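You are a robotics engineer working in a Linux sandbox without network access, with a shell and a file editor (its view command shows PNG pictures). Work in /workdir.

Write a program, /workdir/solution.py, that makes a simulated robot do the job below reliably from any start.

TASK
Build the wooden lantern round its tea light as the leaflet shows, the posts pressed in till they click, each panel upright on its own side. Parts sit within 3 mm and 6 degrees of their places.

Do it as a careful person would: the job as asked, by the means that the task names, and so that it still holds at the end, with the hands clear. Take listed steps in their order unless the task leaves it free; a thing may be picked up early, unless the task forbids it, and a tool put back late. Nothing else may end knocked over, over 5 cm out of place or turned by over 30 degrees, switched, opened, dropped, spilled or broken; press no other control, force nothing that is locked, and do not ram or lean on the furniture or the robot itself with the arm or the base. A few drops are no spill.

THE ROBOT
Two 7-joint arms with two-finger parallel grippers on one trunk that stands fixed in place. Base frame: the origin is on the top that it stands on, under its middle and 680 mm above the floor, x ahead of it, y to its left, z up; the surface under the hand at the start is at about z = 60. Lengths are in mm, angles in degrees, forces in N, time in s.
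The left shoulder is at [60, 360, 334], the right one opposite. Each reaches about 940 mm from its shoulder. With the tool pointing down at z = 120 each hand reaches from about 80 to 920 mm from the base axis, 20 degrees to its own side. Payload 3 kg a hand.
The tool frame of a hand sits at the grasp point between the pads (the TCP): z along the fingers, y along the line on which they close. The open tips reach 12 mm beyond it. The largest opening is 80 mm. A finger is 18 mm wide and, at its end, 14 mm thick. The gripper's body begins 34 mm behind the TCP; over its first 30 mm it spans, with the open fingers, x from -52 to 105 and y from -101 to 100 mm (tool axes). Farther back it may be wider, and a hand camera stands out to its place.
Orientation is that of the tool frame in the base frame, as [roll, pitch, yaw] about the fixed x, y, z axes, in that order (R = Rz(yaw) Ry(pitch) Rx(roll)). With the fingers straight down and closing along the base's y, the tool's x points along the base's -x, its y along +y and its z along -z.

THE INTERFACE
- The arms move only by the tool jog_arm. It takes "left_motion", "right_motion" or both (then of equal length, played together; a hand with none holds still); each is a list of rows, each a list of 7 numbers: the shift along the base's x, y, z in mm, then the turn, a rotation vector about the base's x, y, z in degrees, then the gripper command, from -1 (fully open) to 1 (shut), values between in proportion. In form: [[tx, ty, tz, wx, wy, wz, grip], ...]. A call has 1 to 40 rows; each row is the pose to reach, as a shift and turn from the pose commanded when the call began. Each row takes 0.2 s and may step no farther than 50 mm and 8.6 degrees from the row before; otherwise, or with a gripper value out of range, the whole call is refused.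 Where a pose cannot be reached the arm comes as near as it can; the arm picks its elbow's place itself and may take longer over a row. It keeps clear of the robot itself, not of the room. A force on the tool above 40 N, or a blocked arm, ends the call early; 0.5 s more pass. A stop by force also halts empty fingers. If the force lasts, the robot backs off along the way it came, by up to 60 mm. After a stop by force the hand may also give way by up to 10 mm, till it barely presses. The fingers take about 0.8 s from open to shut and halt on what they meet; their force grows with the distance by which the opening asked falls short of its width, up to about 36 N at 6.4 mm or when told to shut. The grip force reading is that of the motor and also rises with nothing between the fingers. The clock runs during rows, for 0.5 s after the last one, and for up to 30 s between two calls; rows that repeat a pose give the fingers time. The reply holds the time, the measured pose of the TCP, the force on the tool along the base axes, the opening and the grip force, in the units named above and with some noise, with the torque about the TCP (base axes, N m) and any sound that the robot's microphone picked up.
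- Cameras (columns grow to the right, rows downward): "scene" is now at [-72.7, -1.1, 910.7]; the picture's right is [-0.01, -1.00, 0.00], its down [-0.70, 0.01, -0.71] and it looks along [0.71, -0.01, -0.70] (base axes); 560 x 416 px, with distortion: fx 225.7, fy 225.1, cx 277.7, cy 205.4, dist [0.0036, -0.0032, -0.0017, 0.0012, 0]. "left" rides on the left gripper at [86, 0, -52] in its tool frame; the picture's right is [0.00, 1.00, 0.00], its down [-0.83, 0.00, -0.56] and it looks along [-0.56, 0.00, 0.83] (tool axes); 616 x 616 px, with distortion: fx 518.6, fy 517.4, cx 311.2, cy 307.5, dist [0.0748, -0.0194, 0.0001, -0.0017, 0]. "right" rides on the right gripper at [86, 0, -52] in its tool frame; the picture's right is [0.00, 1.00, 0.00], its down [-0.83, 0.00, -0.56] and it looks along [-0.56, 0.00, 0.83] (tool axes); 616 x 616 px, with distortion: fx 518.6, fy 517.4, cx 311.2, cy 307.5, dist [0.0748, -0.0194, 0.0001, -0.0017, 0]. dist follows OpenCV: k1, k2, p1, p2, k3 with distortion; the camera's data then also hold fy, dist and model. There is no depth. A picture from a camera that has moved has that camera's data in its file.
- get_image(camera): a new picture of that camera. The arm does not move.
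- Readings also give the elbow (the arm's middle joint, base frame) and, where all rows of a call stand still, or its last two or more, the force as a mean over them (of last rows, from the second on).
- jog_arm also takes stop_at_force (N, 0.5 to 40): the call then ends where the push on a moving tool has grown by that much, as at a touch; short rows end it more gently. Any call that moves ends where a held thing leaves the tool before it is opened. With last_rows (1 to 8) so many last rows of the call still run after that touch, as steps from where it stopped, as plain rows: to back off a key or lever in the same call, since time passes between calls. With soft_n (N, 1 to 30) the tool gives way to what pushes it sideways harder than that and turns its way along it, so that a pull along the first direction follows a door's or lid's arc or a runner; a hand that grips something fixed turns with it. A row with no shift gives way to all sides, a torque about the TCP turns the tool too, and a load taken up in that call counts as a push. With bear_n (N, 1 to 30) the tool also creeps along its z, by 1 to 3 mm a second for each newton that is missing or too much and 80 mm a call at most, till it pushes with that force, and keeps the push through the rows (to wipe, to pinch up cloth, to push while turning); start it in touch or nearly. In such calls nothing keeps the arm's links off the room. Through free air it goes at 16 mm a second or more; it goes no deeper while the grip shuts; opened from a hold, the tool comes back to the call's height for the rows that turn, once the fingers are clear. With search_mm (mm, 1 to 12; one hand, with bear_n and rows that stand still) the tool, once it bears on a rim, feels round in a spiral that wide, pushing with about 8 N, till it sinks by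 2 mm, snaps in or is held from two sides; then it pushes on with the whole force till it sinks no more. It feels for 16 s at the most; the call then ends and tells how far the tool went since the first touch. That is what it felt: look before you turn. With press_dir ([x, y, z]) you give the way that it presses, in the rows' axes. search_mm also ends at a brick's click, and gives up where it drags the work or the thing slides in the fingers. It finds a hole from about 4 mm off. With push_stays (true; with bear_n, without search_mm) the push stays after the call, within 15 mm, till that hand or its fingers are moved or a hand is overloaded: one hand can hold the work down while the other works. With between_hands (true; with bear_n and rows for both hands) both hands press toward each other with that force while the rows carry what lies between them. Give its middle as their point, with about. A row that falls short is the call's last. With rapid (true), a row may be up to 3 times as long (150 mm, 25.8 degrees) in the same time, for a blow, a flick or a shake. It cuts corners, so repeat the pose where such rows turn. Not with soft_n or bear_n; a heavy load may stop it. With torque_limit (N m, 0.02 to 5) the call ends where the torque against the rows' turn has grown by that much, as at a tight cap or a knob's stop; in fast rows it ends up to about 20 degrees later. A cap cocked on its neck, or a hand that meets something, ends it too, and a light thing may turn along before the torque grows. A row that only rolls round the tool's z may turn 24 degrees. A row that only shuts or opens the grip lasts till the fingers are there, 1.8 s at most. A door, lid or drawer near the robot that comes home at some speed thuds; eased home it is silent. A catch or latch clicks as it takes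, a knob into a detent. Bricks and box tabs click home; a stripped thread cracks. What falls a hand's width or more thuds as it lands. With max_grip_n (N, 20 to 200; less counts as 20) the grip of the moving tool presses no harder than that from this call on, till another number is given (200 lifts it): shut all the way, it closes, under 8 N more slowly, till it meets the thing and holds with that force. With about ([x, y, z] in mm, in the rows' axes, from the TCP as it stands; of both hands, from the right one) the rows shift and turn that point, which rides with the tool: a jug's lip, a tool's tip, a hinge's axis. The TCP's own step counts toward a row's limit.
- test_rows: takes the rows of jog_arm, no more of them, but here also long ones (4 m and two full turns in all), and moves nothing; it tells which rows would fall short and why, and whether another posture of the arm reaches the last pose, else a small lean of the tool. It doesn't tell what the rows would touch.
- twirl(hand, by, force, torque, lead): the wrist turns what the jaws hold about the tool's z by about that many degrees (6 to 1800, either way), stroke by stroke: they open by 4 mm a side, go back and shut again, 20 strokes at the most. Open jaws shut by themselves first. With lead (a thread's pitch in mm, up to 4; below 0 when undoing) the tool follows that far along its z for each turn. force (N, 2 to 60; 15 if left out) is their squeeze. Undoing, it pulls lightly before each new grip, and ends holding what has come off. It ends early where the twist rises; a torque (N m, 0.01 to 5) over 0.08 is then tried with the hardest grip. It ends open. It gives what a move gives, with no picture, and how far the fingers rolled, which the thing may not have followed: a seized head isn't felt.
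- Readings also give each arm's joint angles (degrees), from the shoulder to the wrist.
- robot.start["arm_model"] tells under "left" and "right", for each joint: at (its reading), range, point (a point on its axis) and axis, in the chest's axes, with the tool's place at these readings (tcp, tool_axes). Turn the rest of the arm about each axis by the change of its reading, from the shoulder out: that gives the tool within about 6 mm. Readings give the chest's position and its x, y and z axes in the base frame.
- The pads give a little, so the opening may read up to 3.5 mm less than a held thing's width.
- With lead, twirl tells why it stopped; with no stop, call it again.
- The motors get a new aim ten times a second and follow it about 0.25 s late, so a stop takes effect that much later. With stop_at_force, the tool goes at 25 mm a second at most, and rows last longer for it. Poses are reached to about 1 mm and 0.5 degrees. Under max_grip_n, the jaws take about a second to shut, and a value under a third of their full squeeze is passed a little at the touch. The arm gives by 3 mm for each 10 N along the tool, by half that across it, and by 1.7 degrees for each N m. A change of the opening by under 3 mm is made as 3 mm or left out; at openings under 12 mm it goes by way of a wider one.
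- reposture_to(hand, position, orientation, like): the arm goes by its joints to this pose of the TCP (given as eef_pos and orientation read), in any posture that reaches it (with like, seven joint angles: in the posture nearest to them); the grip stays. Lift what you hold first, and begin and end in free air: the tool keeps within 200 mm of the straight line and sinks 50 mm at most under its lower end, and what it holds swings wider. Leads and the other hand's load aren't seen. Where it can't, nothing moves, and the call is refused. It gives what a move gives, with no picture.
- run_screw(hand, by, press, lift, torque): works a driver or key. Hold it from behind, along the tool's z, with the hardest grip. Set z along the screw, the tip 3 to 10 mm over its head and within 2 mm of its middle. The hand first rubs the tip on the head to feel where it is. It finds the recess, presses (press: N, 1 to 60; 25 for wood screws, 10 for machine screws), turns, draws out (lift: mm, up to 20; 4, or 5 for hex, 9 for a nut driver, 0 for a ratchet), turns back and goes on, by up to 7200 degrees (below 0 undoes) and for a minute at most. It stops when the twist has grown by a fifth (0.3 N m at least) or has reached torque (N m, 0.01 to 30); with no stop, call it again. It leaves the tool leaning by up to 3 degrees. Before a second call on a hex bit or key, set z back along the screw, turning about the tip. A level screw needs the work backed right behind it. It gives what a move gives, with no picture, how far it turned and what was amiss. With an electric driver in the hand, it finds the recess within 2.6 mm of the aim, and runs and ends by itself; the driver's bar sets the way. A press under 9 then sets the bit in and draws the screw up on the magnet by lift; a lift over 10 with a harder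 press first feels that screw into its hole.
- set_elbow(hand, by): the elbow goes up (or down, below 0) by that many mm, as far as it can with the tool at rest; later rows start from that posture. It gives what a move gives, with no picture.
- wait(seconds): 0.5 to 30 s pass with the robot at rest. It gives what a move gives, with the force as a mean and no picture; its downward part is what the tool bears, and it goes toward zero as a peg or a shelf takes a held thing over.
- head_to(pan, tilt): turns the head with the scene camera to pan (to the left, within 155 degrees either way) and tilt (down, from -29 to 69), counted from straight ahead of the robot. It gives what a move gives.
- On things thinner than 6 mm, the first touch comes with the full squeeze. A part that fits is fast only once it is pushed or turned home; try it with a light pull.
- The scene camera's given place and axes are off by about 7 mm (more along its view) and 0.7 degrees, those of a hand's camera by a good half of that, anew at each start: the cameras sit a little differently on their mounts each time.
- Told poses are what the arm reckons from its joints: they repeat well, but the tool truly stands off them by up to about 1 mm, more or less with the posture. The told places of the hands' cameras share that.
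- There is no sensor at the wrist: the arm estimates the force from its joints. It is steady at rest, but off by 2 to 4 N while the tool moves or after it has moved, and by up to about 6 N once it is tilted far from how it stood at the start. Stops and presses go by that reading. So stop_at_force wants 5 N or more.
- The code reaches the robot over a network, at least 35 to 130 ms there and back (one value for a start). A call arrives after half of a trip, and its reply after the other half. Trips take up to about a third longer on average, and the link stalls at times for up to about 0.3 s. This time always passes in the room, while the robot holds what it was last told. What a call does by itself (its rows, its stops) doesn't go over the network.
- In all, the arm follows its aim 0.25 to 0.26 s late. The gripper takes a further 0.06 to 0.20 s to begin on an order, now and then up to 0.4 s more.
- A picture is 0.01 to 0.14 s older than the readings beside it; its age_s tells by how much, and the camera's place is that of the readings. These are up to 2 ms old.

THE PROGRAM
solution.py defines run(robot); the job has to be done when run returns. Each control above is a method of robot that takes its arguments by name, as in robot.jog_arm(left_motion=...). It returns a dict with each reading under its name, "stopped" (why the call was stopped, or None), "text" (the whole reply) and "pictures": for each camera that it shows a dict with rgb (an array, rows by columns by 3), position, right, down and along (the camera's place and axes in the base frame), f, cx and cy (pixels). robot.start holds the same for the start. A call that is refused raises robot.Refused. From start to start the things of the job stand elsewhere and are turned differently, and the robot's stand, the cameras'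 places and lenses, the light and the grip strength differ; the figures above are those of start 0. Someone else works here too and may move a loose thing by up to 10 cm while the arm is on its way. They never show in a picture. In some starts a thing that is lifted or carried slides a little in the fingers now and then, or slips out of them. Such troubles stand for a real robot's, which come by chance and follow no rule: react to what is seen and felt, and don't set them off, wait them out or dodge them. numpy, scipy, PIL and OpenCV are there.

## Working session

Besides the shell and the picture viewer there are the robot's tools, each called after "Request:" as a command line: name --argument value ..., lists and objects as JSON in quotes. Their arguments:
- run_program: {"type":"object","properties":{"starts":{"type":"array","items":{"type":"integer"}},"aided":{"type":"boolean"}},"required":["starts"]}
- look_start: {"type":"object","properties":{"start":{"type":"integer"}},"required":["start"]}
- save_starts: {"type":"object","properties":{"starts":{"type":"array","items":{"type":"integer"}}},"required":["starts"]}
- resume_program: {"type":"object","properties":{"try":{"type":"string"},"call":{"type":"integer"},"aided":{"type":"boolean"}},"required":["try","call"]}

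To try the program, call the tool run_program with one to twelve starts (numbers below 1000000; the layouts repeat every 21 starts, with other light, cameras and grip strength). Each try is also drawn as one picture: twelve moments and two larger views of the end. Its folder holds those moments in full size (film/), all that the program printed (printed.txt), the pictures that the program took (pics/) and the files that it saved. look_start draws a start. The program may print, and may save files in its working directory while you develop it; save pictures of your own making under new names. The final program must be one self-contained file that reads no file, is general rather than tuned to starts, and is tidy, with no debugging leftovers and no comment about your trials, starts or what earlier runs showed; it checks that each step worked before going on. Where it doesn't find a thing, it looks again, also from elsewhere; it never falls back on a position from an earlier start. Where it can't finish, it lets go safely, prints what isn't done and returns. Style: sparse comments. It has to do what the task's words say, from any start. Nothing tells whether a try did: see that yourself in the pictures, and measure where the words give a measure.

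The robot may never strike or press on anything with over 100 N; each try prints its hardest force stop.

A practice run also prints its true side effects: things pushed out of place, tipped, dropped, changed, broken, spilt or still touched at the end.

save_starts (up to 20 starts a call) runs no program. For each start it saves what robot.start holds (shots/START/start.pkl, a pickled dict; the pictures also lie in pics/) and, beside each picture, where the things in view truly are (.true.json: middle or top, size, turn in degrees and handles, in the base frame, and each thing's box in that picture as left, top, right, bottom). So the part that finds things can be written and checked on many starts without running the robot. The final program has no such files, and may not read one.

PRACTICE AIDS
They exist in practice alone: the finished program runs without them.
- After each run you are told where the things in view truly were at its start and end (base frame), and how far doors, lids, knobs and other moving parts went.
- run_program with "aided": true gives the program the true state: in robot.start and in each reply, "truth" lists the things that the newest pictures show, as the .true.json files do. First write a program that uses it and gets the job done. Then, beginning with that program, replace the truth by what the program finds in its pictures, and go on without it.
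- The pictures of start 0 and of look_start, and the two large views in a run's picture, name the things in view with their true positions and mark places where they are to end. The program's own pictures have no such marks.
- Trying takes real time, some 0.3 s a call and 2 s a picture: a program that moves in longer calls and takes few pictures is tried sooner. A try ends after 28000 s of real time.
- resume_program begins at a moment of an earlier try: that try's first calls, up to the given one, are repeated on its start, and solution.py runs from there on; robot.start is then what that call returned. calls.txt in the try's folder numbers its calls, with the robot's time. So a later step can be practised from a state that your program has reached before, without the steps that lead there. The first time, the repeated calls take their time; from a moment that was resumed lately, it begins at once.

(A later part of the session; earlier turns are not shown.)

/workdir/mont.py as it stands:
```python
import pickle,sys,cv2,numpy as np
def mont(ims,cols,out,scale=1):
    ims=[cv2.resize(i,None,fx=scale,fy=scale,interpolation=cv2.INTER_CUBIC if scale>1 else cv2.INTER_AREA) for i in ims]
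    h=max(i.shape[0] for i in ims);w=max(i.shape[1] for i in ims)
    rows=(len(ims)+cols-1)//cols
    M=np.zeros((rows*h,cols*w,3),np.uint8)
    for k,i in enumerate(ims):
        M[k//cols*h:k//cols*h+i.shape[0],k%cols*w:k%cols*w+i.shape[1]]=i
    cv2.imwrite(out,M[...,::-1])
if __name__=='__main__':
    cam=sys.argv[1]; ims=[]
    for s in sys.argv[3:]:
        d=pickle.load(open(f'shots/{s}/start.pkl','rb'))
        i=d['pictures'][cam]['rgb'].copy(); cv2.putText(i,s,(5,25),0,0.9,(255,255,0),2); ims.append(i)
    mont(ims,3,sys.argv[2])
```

View /workdir/v/a.png

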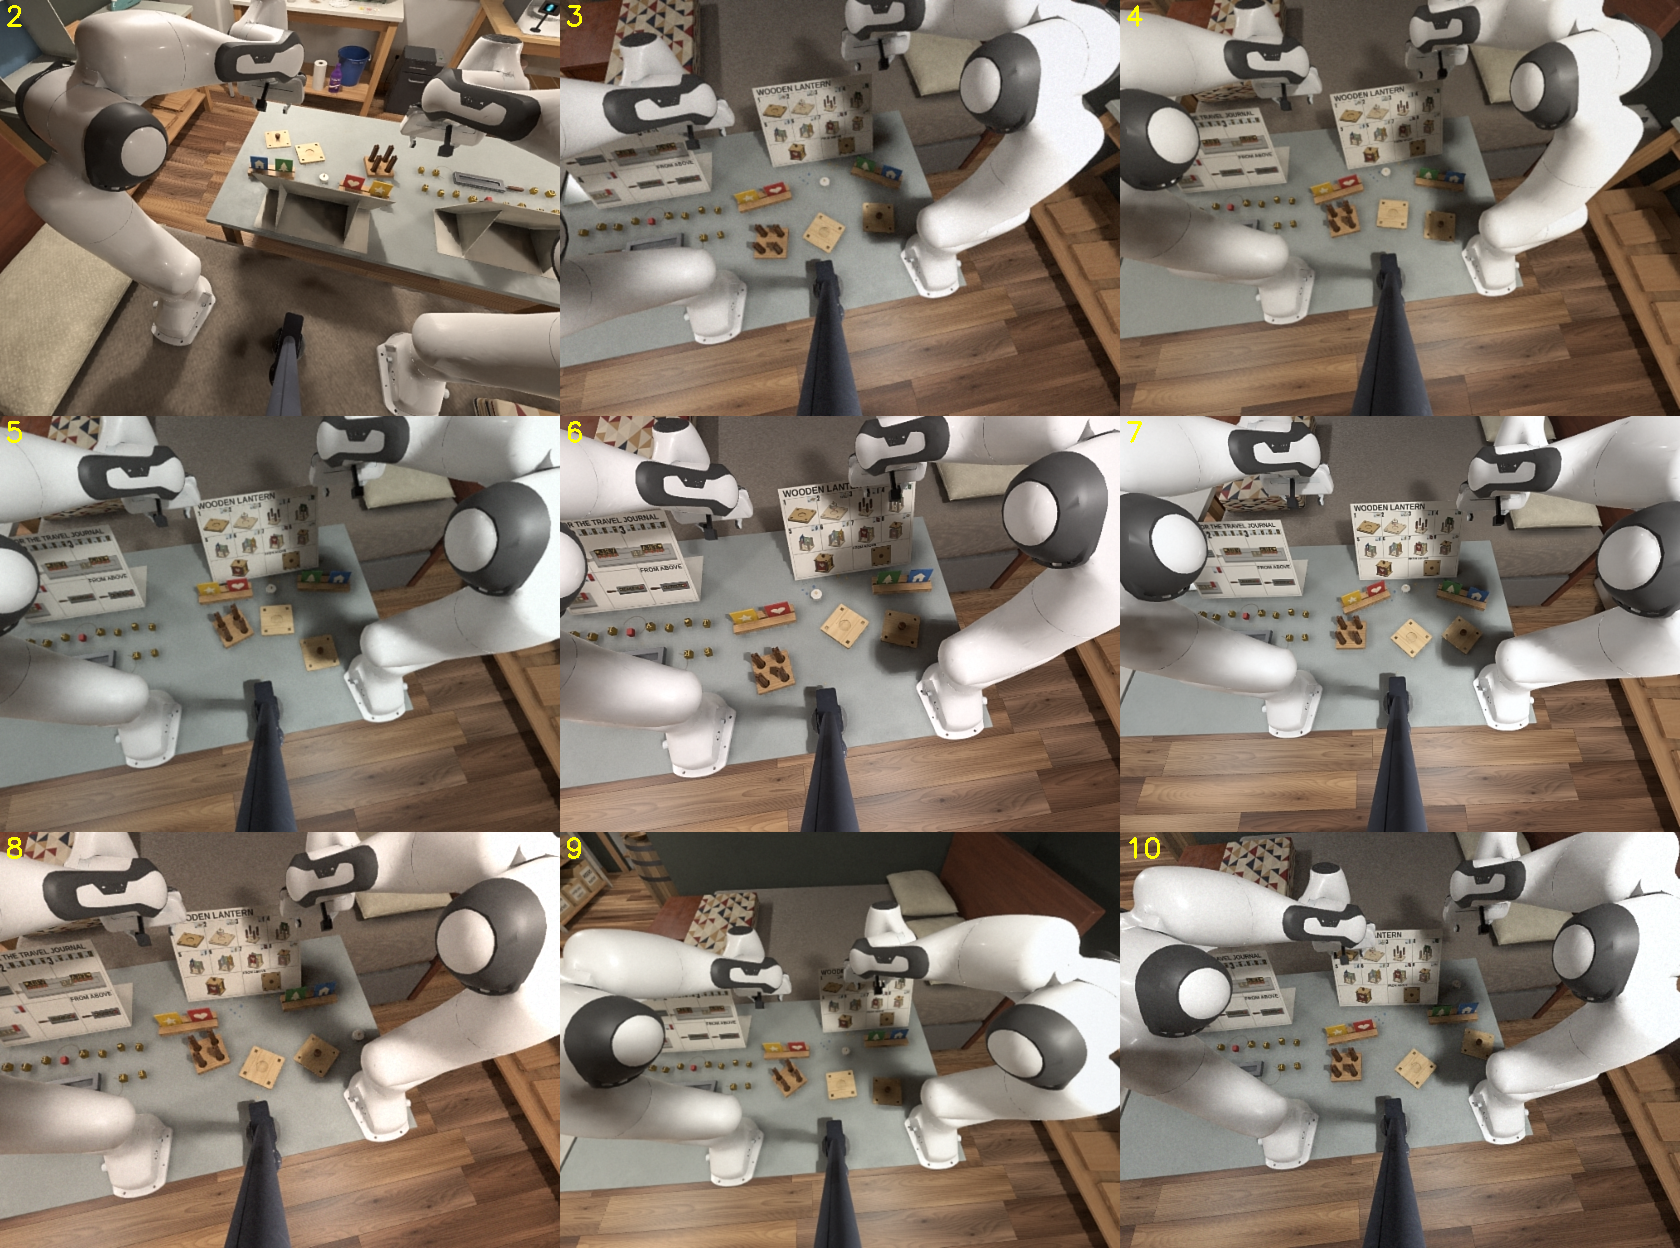

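View /workdir/v/b.png

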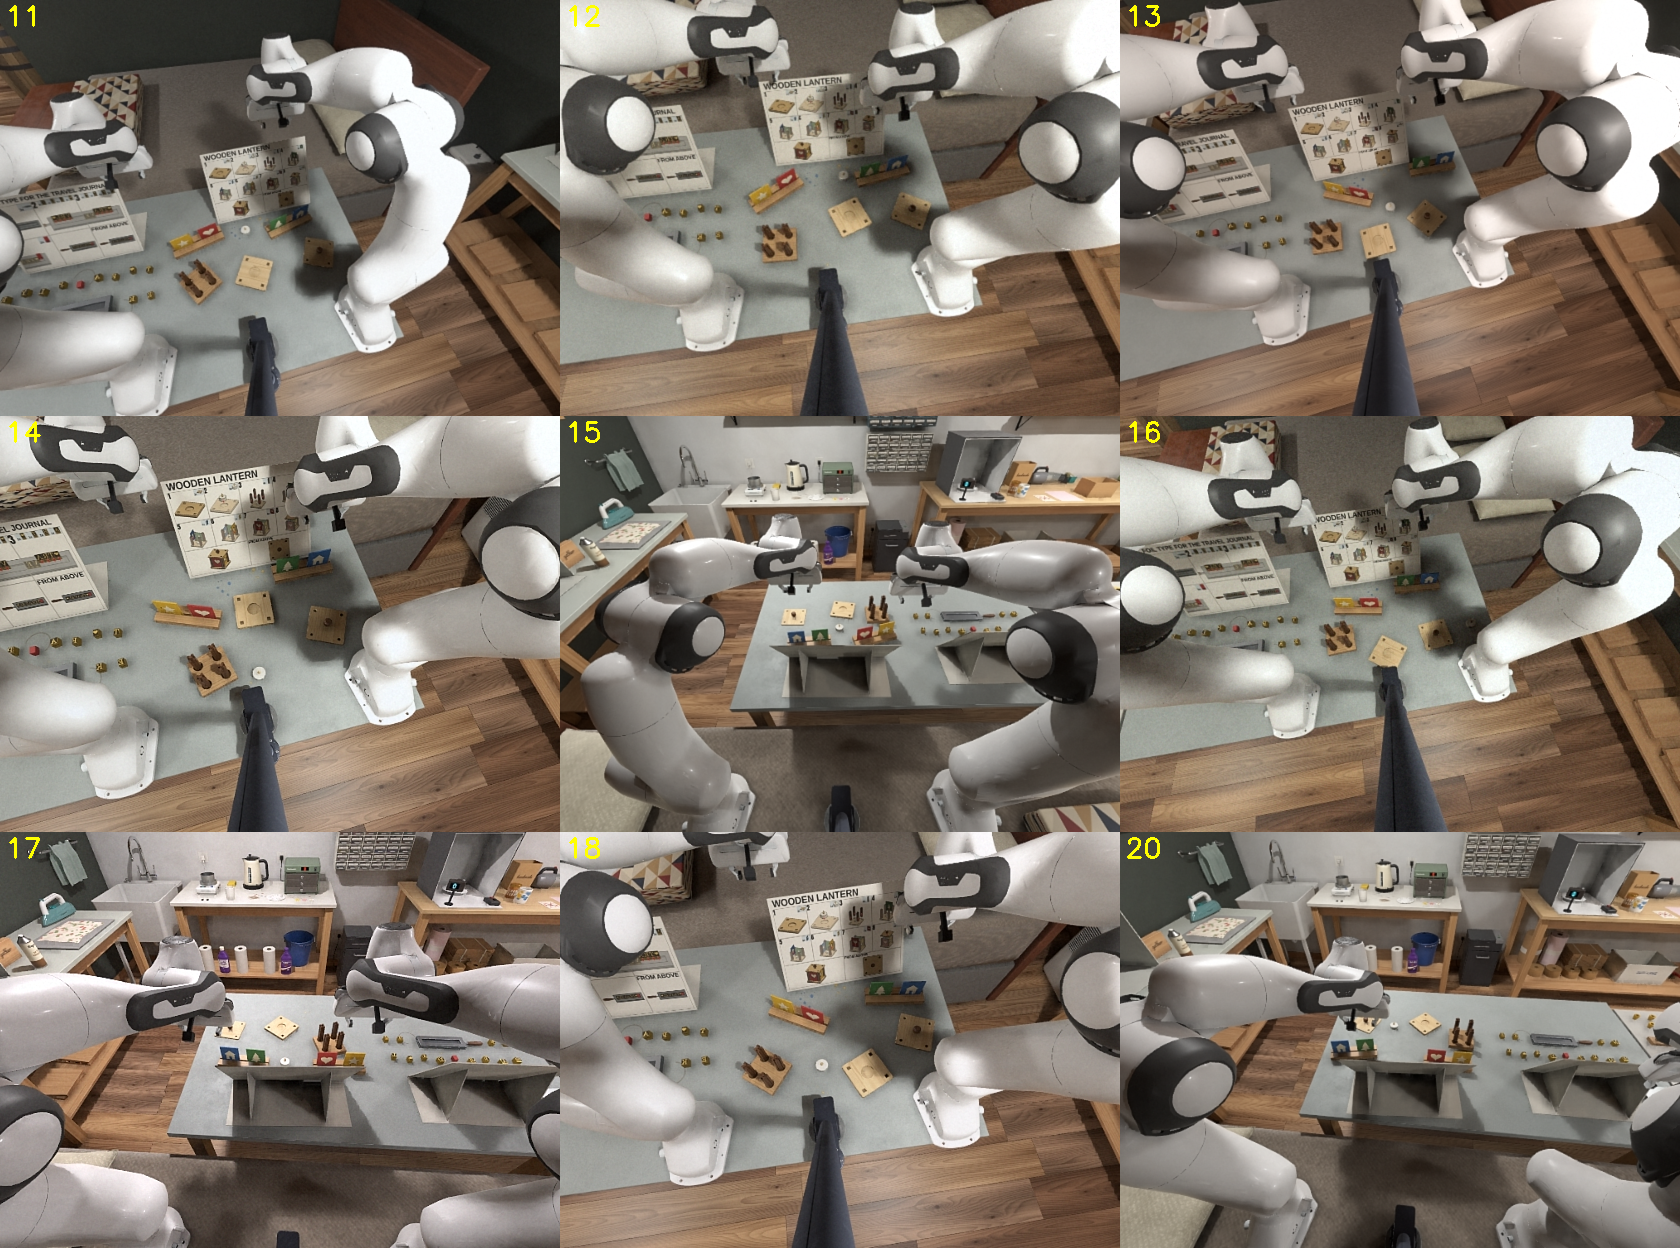

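```bash
cd /workdir; cat > solution.py <<'E'
import numpy as np, cv2
from scipy.spatial.transform import Rotation as Rot

def down(yaw):
    return Rot.from_euler('xyz',[180,0,180+yaw],degrees=True).as_matrix()
class Arm:
    def __init__(s,robot,name):
        s.robot,s.name=robot,name; s.r=robot.start; s.g=-1; s.sync()
    def sync(s):
        s.p=np.array(s.r[s.name+'_eef_pos']); s.R=Rot.from_euler('xyz',s.r[s.name+'_orientation'],degrees=True).as_matrix()
    def move(s,p=None,R=None,g=None,step=45,**kw):
        p=s.p if p is None else np.array(p,float); R=s.R if R is None else R
        if g is not None: s.g=g
        d=p-s.p; w=Rot.from_matrix(R@s.R.T).as_rotvec(degrees=True)
        n=int(max(1,np.ceil(np.linalg.norm(d)/step),np.ceil(np.linalg.norm(w)/8)))
        rows=[[*(d*k/n),*(w*k/n),s.g] for k in range(1,n+1)]
        s.r=s.robot.jog_arm(**{s.name+'_motion':rows},**kw)
        s.p,s.R=p,R
        print(s.name,p,s.r[s.name+'_eef_pos'],s.r[s.name+'_orientation'],s.r[s.name+'_joint angles'],s.r['stopped'],list(s.r['pictures']))
        return s.r
    def look(s,target,dist,yaw=0,pitch=0):
        R=down(yaw)@Rot.from_euler('y',pitch,degrees=True).as_matrix()
        c=np.array(target)-dist*R@np.array([-.5628,0,.8266])
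        s.move(c-R@np.array([86,0,-52]),R)
        return s.robot.get_image(camera=s.name)
def run(robot):
    L=Arm(robot,'left'); Rr=Arm(robot,'right')
    T={}
    for t in robot.start['truth']: T.setdefault(t['name'],[]).append(t)
    print(robot.start['truth'])
    L.move(L.p+[0,60,80]); Rr.move(Rr.p+[0,-60,120])
    Rr.move([400,-250,380])
    r=Rr.look([590,-60,140],430,0,-30)
    print(r['text'])
    Rr.look([590,40,170],260,0,-30)
    Rr.look([590,-160,170],260,0,-30)
    Rr.look([555,-150,60],260,0,-15)
    Rr.look([555,30,60],260,0,-15)
    Rr.move([350,-200,300],down(0))
    c=T['lantern base'][0]['centre']
    Rr.look(c,200,90,20)
    Rr.look(c,200,90,0)
    c=T['lantern roof'][0]['centre']
    Rr.look(c,220,30,20)
    c=T['battery tea light'][0]['centre']
    Rr.look(c,220,0,0)
    Rr.look([452,-237,50],260,0,0)
    Rr.move([400,-300,300],down(0))
    L.move([400,200,350])
    L.look([216,143,60],260,-60,0)
    L.look([216,143,100],180,-68,30)
    L.look([216,143,100],180,-23,0)
    L.look([394,128,50],260,16,0)
    print(L.r['text'])
E
```

```text
(no output)
```

Request:
run_program --starts '[1]' --aided true

```text
start 1: the program ran to its end; ended at 36 s after 34 calls; force stops 0; side effects: none; picture: runs/004_start1/film.png
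truly, at the start (base frame, mm): lantern base middle [176.0, -39.0, 6.0], turned 126.0 degrees; battery tea light middle [409.0, -81.0, 18.0], turned -34.0 degrees; fir panel middle [457.0, -185.0, 49.0], turned -95.0 degrees; house panel middle [447.0, -289.0, 49.0], turned -95.0 degrees; star panel middle [380.0, 178.0, 49.0], turned -74.0 degrees; heart panel middle [409.0, 78.0, 49.0], turned -74.0 degrees; lantern roof middle [228.0, -218.0, 17.0], turned -103.0 degrees; corner post middle [177.0, 159.0, 58.0], turned -68.0 degrees; corner post middle [233.0, 182.0, 58.0], turned -68.0 degrees; corner post middle [200.0, 104.0, 58.0], turned -68.0 degrees; corner post middle [255.0, 126.0, 58.0], turned -68.0 degrees; leaflet middle [614.0, -60.0, 133.0], turned -90.0 degrees; panel holder middle [452.0, -237.0, 11.0], turned -95.0 degrees; panel holder middle [394.0, 128.0, 11.0], turned -74.0 degrees; letter t type middle [355.0, 360.0, 12.0], turned -97.0 degrees; brass heart middle [367.0, 420.0, 12.0], turned -86.0 degrees
truly, at the end (base frame, mm): lantern base middle [176.0, -39.0, 6.0], turned 126.0 degrees; battery tea light middle [409.0, -81.0, 18.0], turned -34.0 degrees; fir panel middle [457.0, -185.0, 49.0], turned -95.0 degrees; house panel middle [447.0, -289.0, 49.0], turned -95.0 degrees; star panel middle [380.0, 178.0, 49.0], turned -74.0 degrees; heart panel middle [409.0, 78.0, 49.0], turned -74.0 degrees; lantern roof middle [228.0, -218.0, 17.0], turned -103.0 degrees; corner post middle [233.0, 182.0, 58.0], turned -68.0 degrees; corner post middle [255.0, 126.0, 58.0], turned -68.0 degrees; panel holder middle [394.0, 128.0, 11.0], turned -74.0 degrees; post holder middle [216.0, 143.0, 11.0], turned -68.0 degrees; panel holder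 middle [452.0, -237.0, 11.0], turned -95.0 degrees; letter t type middle [355.0, 360.0, 12.0], turned -97.0 degrees; letter e type middle [255.0, 350.0, 12.0], turned -81.0 degrees; brass heart middle [367.0, 420.0, 12.0], turned -86.0 degrees; leaflet middle [614.0, -60.0, 133.0], turned -90.0 degrees
0.] [350.5, -200.1, 299.7] [179.9, 0.0, 180.0] [3.3, -41.1, 24.8, 158.2, 18.4, 61.4, 13.5] None []
right [176.         -25.20051337 121.57002279] [175.7, -24.5, 121.8] [-179.9, -19.9, -89.8] [23.0, 1.8, 49.7, 151.3, -9.9, 47.1, -9.3] None []
right [176.   -65.56 119.32] [176.9, -65.9, 119.7] [-180.0, 0.2, -90.1] [34.4, -13.4, 41.1, 170.4, 24.8, 21.5, -38.4] None []
right [ 235.68734681 -213.56170825  151.95479993] [235.8, -213.9, 151.6] [179.9, -19.7, -150.3] [11.6, -28.8, 32.0, 172.2, 21.7, 55.2, -7.9] None []
right [371.184 -81.    147.852] [372.2, -80.2, 147.9] [-179.8, -0.1, 179.8] [-3.0, -2.1, 45.4, 152.6, 3.0, 29.1, 40.0] None []
right [ 391.672 -237.     212.916] [391.9, -236.3, 212.9] [179.7, 0.1, -179.9] [-3.3, -25.1, 26.3, 161.9, 16.7, 42.0, 8.1] None []
right [ 400. -300.  300.] [400.2, -299.8, 300.2] [179.9, 0.1, -180.0] [-8.4, -36.4, 18.0, 156.5, 12.5, 59.0, -0.3] None []
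left [400. 200. 350.] [400.0, 200.5, 350.0] [180.0, 0.1, -180.0] [15.5, -31.9, 8.7, 146.8, 5.1, 64.9, 20.7] None []
left [185.836      195.24558056 222.916     ] [213.5, 195.1, 239.3] [179.9, 0.0, 127.4] [-8.2, -98.6, 59.3, 173.9, 60.2, 101.7, -55.4] None []
left [229.16380576 110.41843741 191.47286678] [247.7, 128.3, 214.2] [176.5, -23.6, 121.9] [-24.0, -75.9, 76.0, 150.5, 49.9, 95.7, -54.2] None []
left [201.91259372 148.97974919 196.788     ] [222.3, 163.8, 220.5] [-179.4, 4.7, 164.3] [-4.6, -98.8, 67.8, 173.7, 70.5, 96.7, -14.1] None []
left [336.00900441 111.3713496  212.916     ] [330.7, 133.6, 233.1] [-179.4, 4.5, -164.4] [-30.4, -79.5, 71.0, 156.7, 68.5, 83.1, 7.1] None []
t: 35.8
left_eef_pos: [330.7, 133.6, 233.1]
left_orientation: [-179.4, 4.5, -164.4]
left_ft_force: [0.4, 1.3, 1.5]
left_ft_torque: [-0.14, -0.05, 0.03]
left_width: 80.0
left_finger_force: 0.1
left_joint angles: [-30.4, -79.5, 71.0, 156.7, 68.5, 83.1, 7.1]
left_elbow: [-164.1, 138.0, 417.8]
left hand out of reach, approached as far as the arm can: row 5 (row 5: the arm would meet the robot's body; short by 27.0 mm and 7.0 degrees)
right_eef_pos: [400.7, -299.6, 299.9]
right_orientation: [180.0, 0.0, -180.0]
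right_ft_force: [0.2, -0.8, 0.4]
right_ft_torque: [-0.14, 0.1, -0.1]
right_width: 80.0
right_finger_force: 0.1
right_joint angles: [-8.4, -36.2, 18.1, 156.4, 12.4, 59.0, -0.1]
right_elbow: [-58.1, -317.0, 635.0]
left joints allow a turn about the tool's z of: [310.0, 0.0]
chest position: [0.1, -0.1, 333.7]
chest axes: [[1.0, 0.0, 0.0], [0.0, 1.0, 0.0], [0.0, 0.0, 1.0]]
head pan, tilt: [3.1, 67.5]
```

```bash
cd /workdir; ls runs/004_start1 runs/004_start1/pics; cat runs/004_start1/calls.txt | head -8;  head -c 5000 runs/004_start1/printed.txt | tail -c 2500
```

```text
runs/004_start1:
calls.txt
film
film.png
pics
printed.txt
solution.py

runs/004_start1/pics:
000_left.json
000_left.png
000_right.json
000_right.png
000_scene.json
000_scene.png
006_right.json
006_right.png
008_right.json
008_right.png
011_right.json
011_right.png
013_right.json
013_right.png
015_right.json
015_right.png
019_right.json
019_right.png
021_right.json
021_right.png
023_right.json
023_right.png
026_right.json
026_right.png
028_right.json
028_right.png
033_left.json
033_left.png
035_left.json
035_left.png
037_left.json
037_left.png
040_left.json
040_left.png
1 1.2 s jog_arm
2 3.1 s jog_arm
3 5.5 s jog_arm
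4 7.8 s jog_arm
5 7.9 s get_image
6 9.5 s jog_arm
7 9.5 s get_image
8 11.1 s jog_arm
] [-180.0, 0.0, 179.9] [9.3, -36.3, 7.4, 145.5, 4.7, 70.6, 13.8] None []
right [303.17757291 -60.         324.78301647] [303.8, -60.0, 324.7] [180.0, 30.0, -179.9] [17.6, -47.4, 43.1, 160.8, 9.6, 39.1, 48.4] None []
taken
right [456.29641944  40.         280.92539468] [456.9, 39.5, 281.4] [-179.8, 29.8, -179.9] [-39.5, -14.3, 86.7, 134.5, -17.9, 27.6, 64.1] None []
right [ 456.29641944 -160.          280.92539468] [456.7, -159.6, 281.7] [179.7, 30.1, -179.8] [-3.0, -26.5, 34.3, 160.5, -1.7, 15.6, 33.2] None []
right [ 454.5618632  -150.          201.75073656] [454.8, -149.9, 201.7] [-179.8, 14.9, -179.9] [-6.4, -10.5, 36.7, 155.1, -4.1, 20.6, 34.0] None []
right [454.5618632   30.         201.75073656] [455.1, 30.4, 202.0] [-179.7, 15.0, -179.8] [-0.7, 12.4, 46.8, 130.8, -35.7, 35.1, 73.0] None []
right [ 350. -200.  300.] [350.5, -200.1, 299.7] [179.9, 0.0, 180.0] [3.3, -41.1, 24.8, 158.2, 18.4, 61.4, 13.5] None []
right [176.         -25.20051337 121.57002279] [175.7, -24.5, 121.8] [-179.9, -19.9, -89.8] [23.0, 1.8, 49.7, 151.3, -9.9, 47.1, -9.3] None []
right [176.   -65.56 119.32] [176.9, -65.9, 119.7] [-180.0, 0.2, -90.1] [34.4, -13.4, 41.1, 170.4, 24.8, 21.5, -38.4] None []
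right [ 235.68734681 -213.56170825  151.95479993] [235.8, -213.9, 151.6] [179.9, -19.7, -150.3] [11.6, -28.8, 32.0, 172.2, 21.7, 55.2, -7.9] None []
right [371.184 -81.    147.852] [372.2, -80.2, 147.9] [-179.8, -0.1, 179.8] [-3.0, -2.1, 45.4, 152.6, 3.0, 29.1, 40.0] None []
right [ 391.672 -237.     212.916] [391.9, -236.3, 212.9] [179.7, 0.1, -179.9] [-3.3, -25.1, 26.3, 161.9, 16.7, 42.0, 8.1] None []
right [ 400. -300.  300.] [400.2, -299.8, 300.2] [179.9, 0.1, -180.0] [-8.4, -36.4, 18.0, 156.5, 12.5, 59.0, -0.3] None []
left [400. 200. 350.] [400.0, 200.5, 350.0] [180.0, 0.1, -180.0] [15.5, -31.9, 8.7, 146.8, 5.1, 64.9, 20.7] None []
left [185.836      195.24558056 222.916     ] [213.5, 195.1, 239.3] [179.9, 0.0, 127.4] [-8.2, -98.6, 59.3, 173.9, 60.2, 101.7, -55.4] None []
left [229.16380576 110.41843741 191.47286678] [247.7, 128.3, 214.2] [176.5, -23.6, 121.9] [-24.0, -75.9, 76.0, 150.5, 49.9, 95.7, -54.2] None []
left [201.91259372 148.97974919 196.788     ] [222.3, 163.8, 220.5] [-179.4, 4.7, 164.3] [-4.6, -98.8, 67.8, 173.7, 70.5, 96.7, -14.1] None []
left [336.00900441 111.3713496  212.916     ] [330.7, 133.6, 233.1] [-179.4, 4.5, -164.4] [-30.4, -79.5, 71.0, 156.7, 68.5, 83.1, 7.1] None []
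t: 35.8
left_eef_pos: [330.7, 133.6, 233.1]
left_orientation: [-179.4, 4.5, -164.
```

View /workdir/runs/004_start1/film.png

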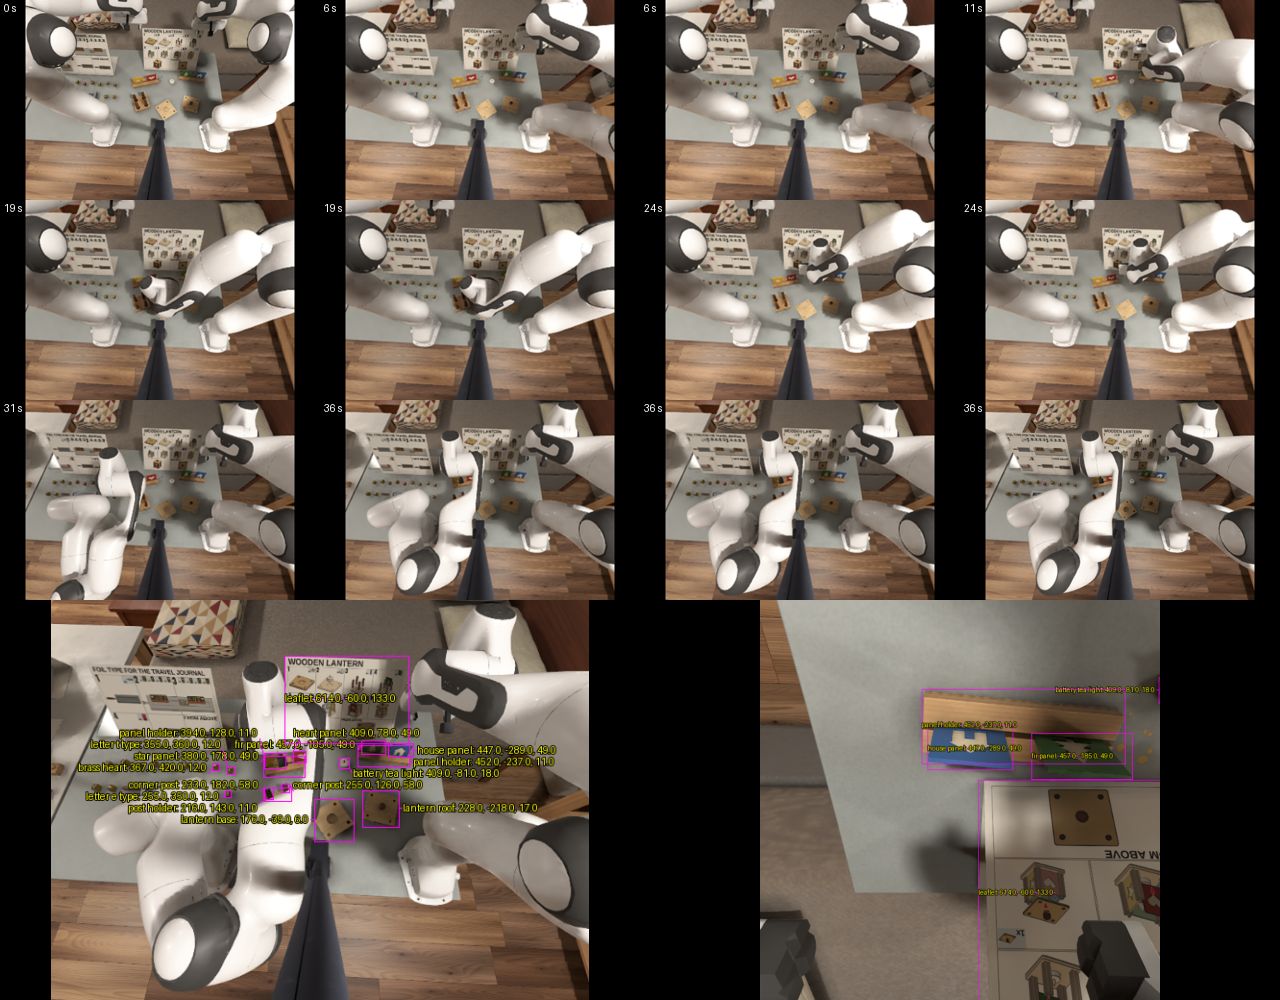

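```bash
cd /workdir; cat > m2.py <<'E'
import sys,cv2,numpy as np
from mont import mont
out=sys.argv[1]; cols=int(sys.argv[2]); sc=float(sys.argv[3]); ims=[]
for f in sys.argv[4:]:
    i=cv2.imread(f)[::-1,::-1,::-1].copy(); cv2.putText(i,f.split('/')[-1][:-4],(5,20),0,0.6,(255,255,0),2); ims.append(i)
mont(ims,cols,out,sc)
E
P=runs/004_start1/pics; python3 m2.py v/a.png 1 2 $P/006_right.png; python3 m2.py v/b.png 2 1.5 $P/008_right.png $P/011_right.png $P/015_right.png $P/013_right.png; python3 m2.py v/c.png 3 1 $P/019_right.png $P/021_right.png $P/023_right.png $P/026_right.png $P/028_right.png $P/033_left.png $P/035_left.png $P/037_left.png $P/040_left.png
```

```text
(no output)
```

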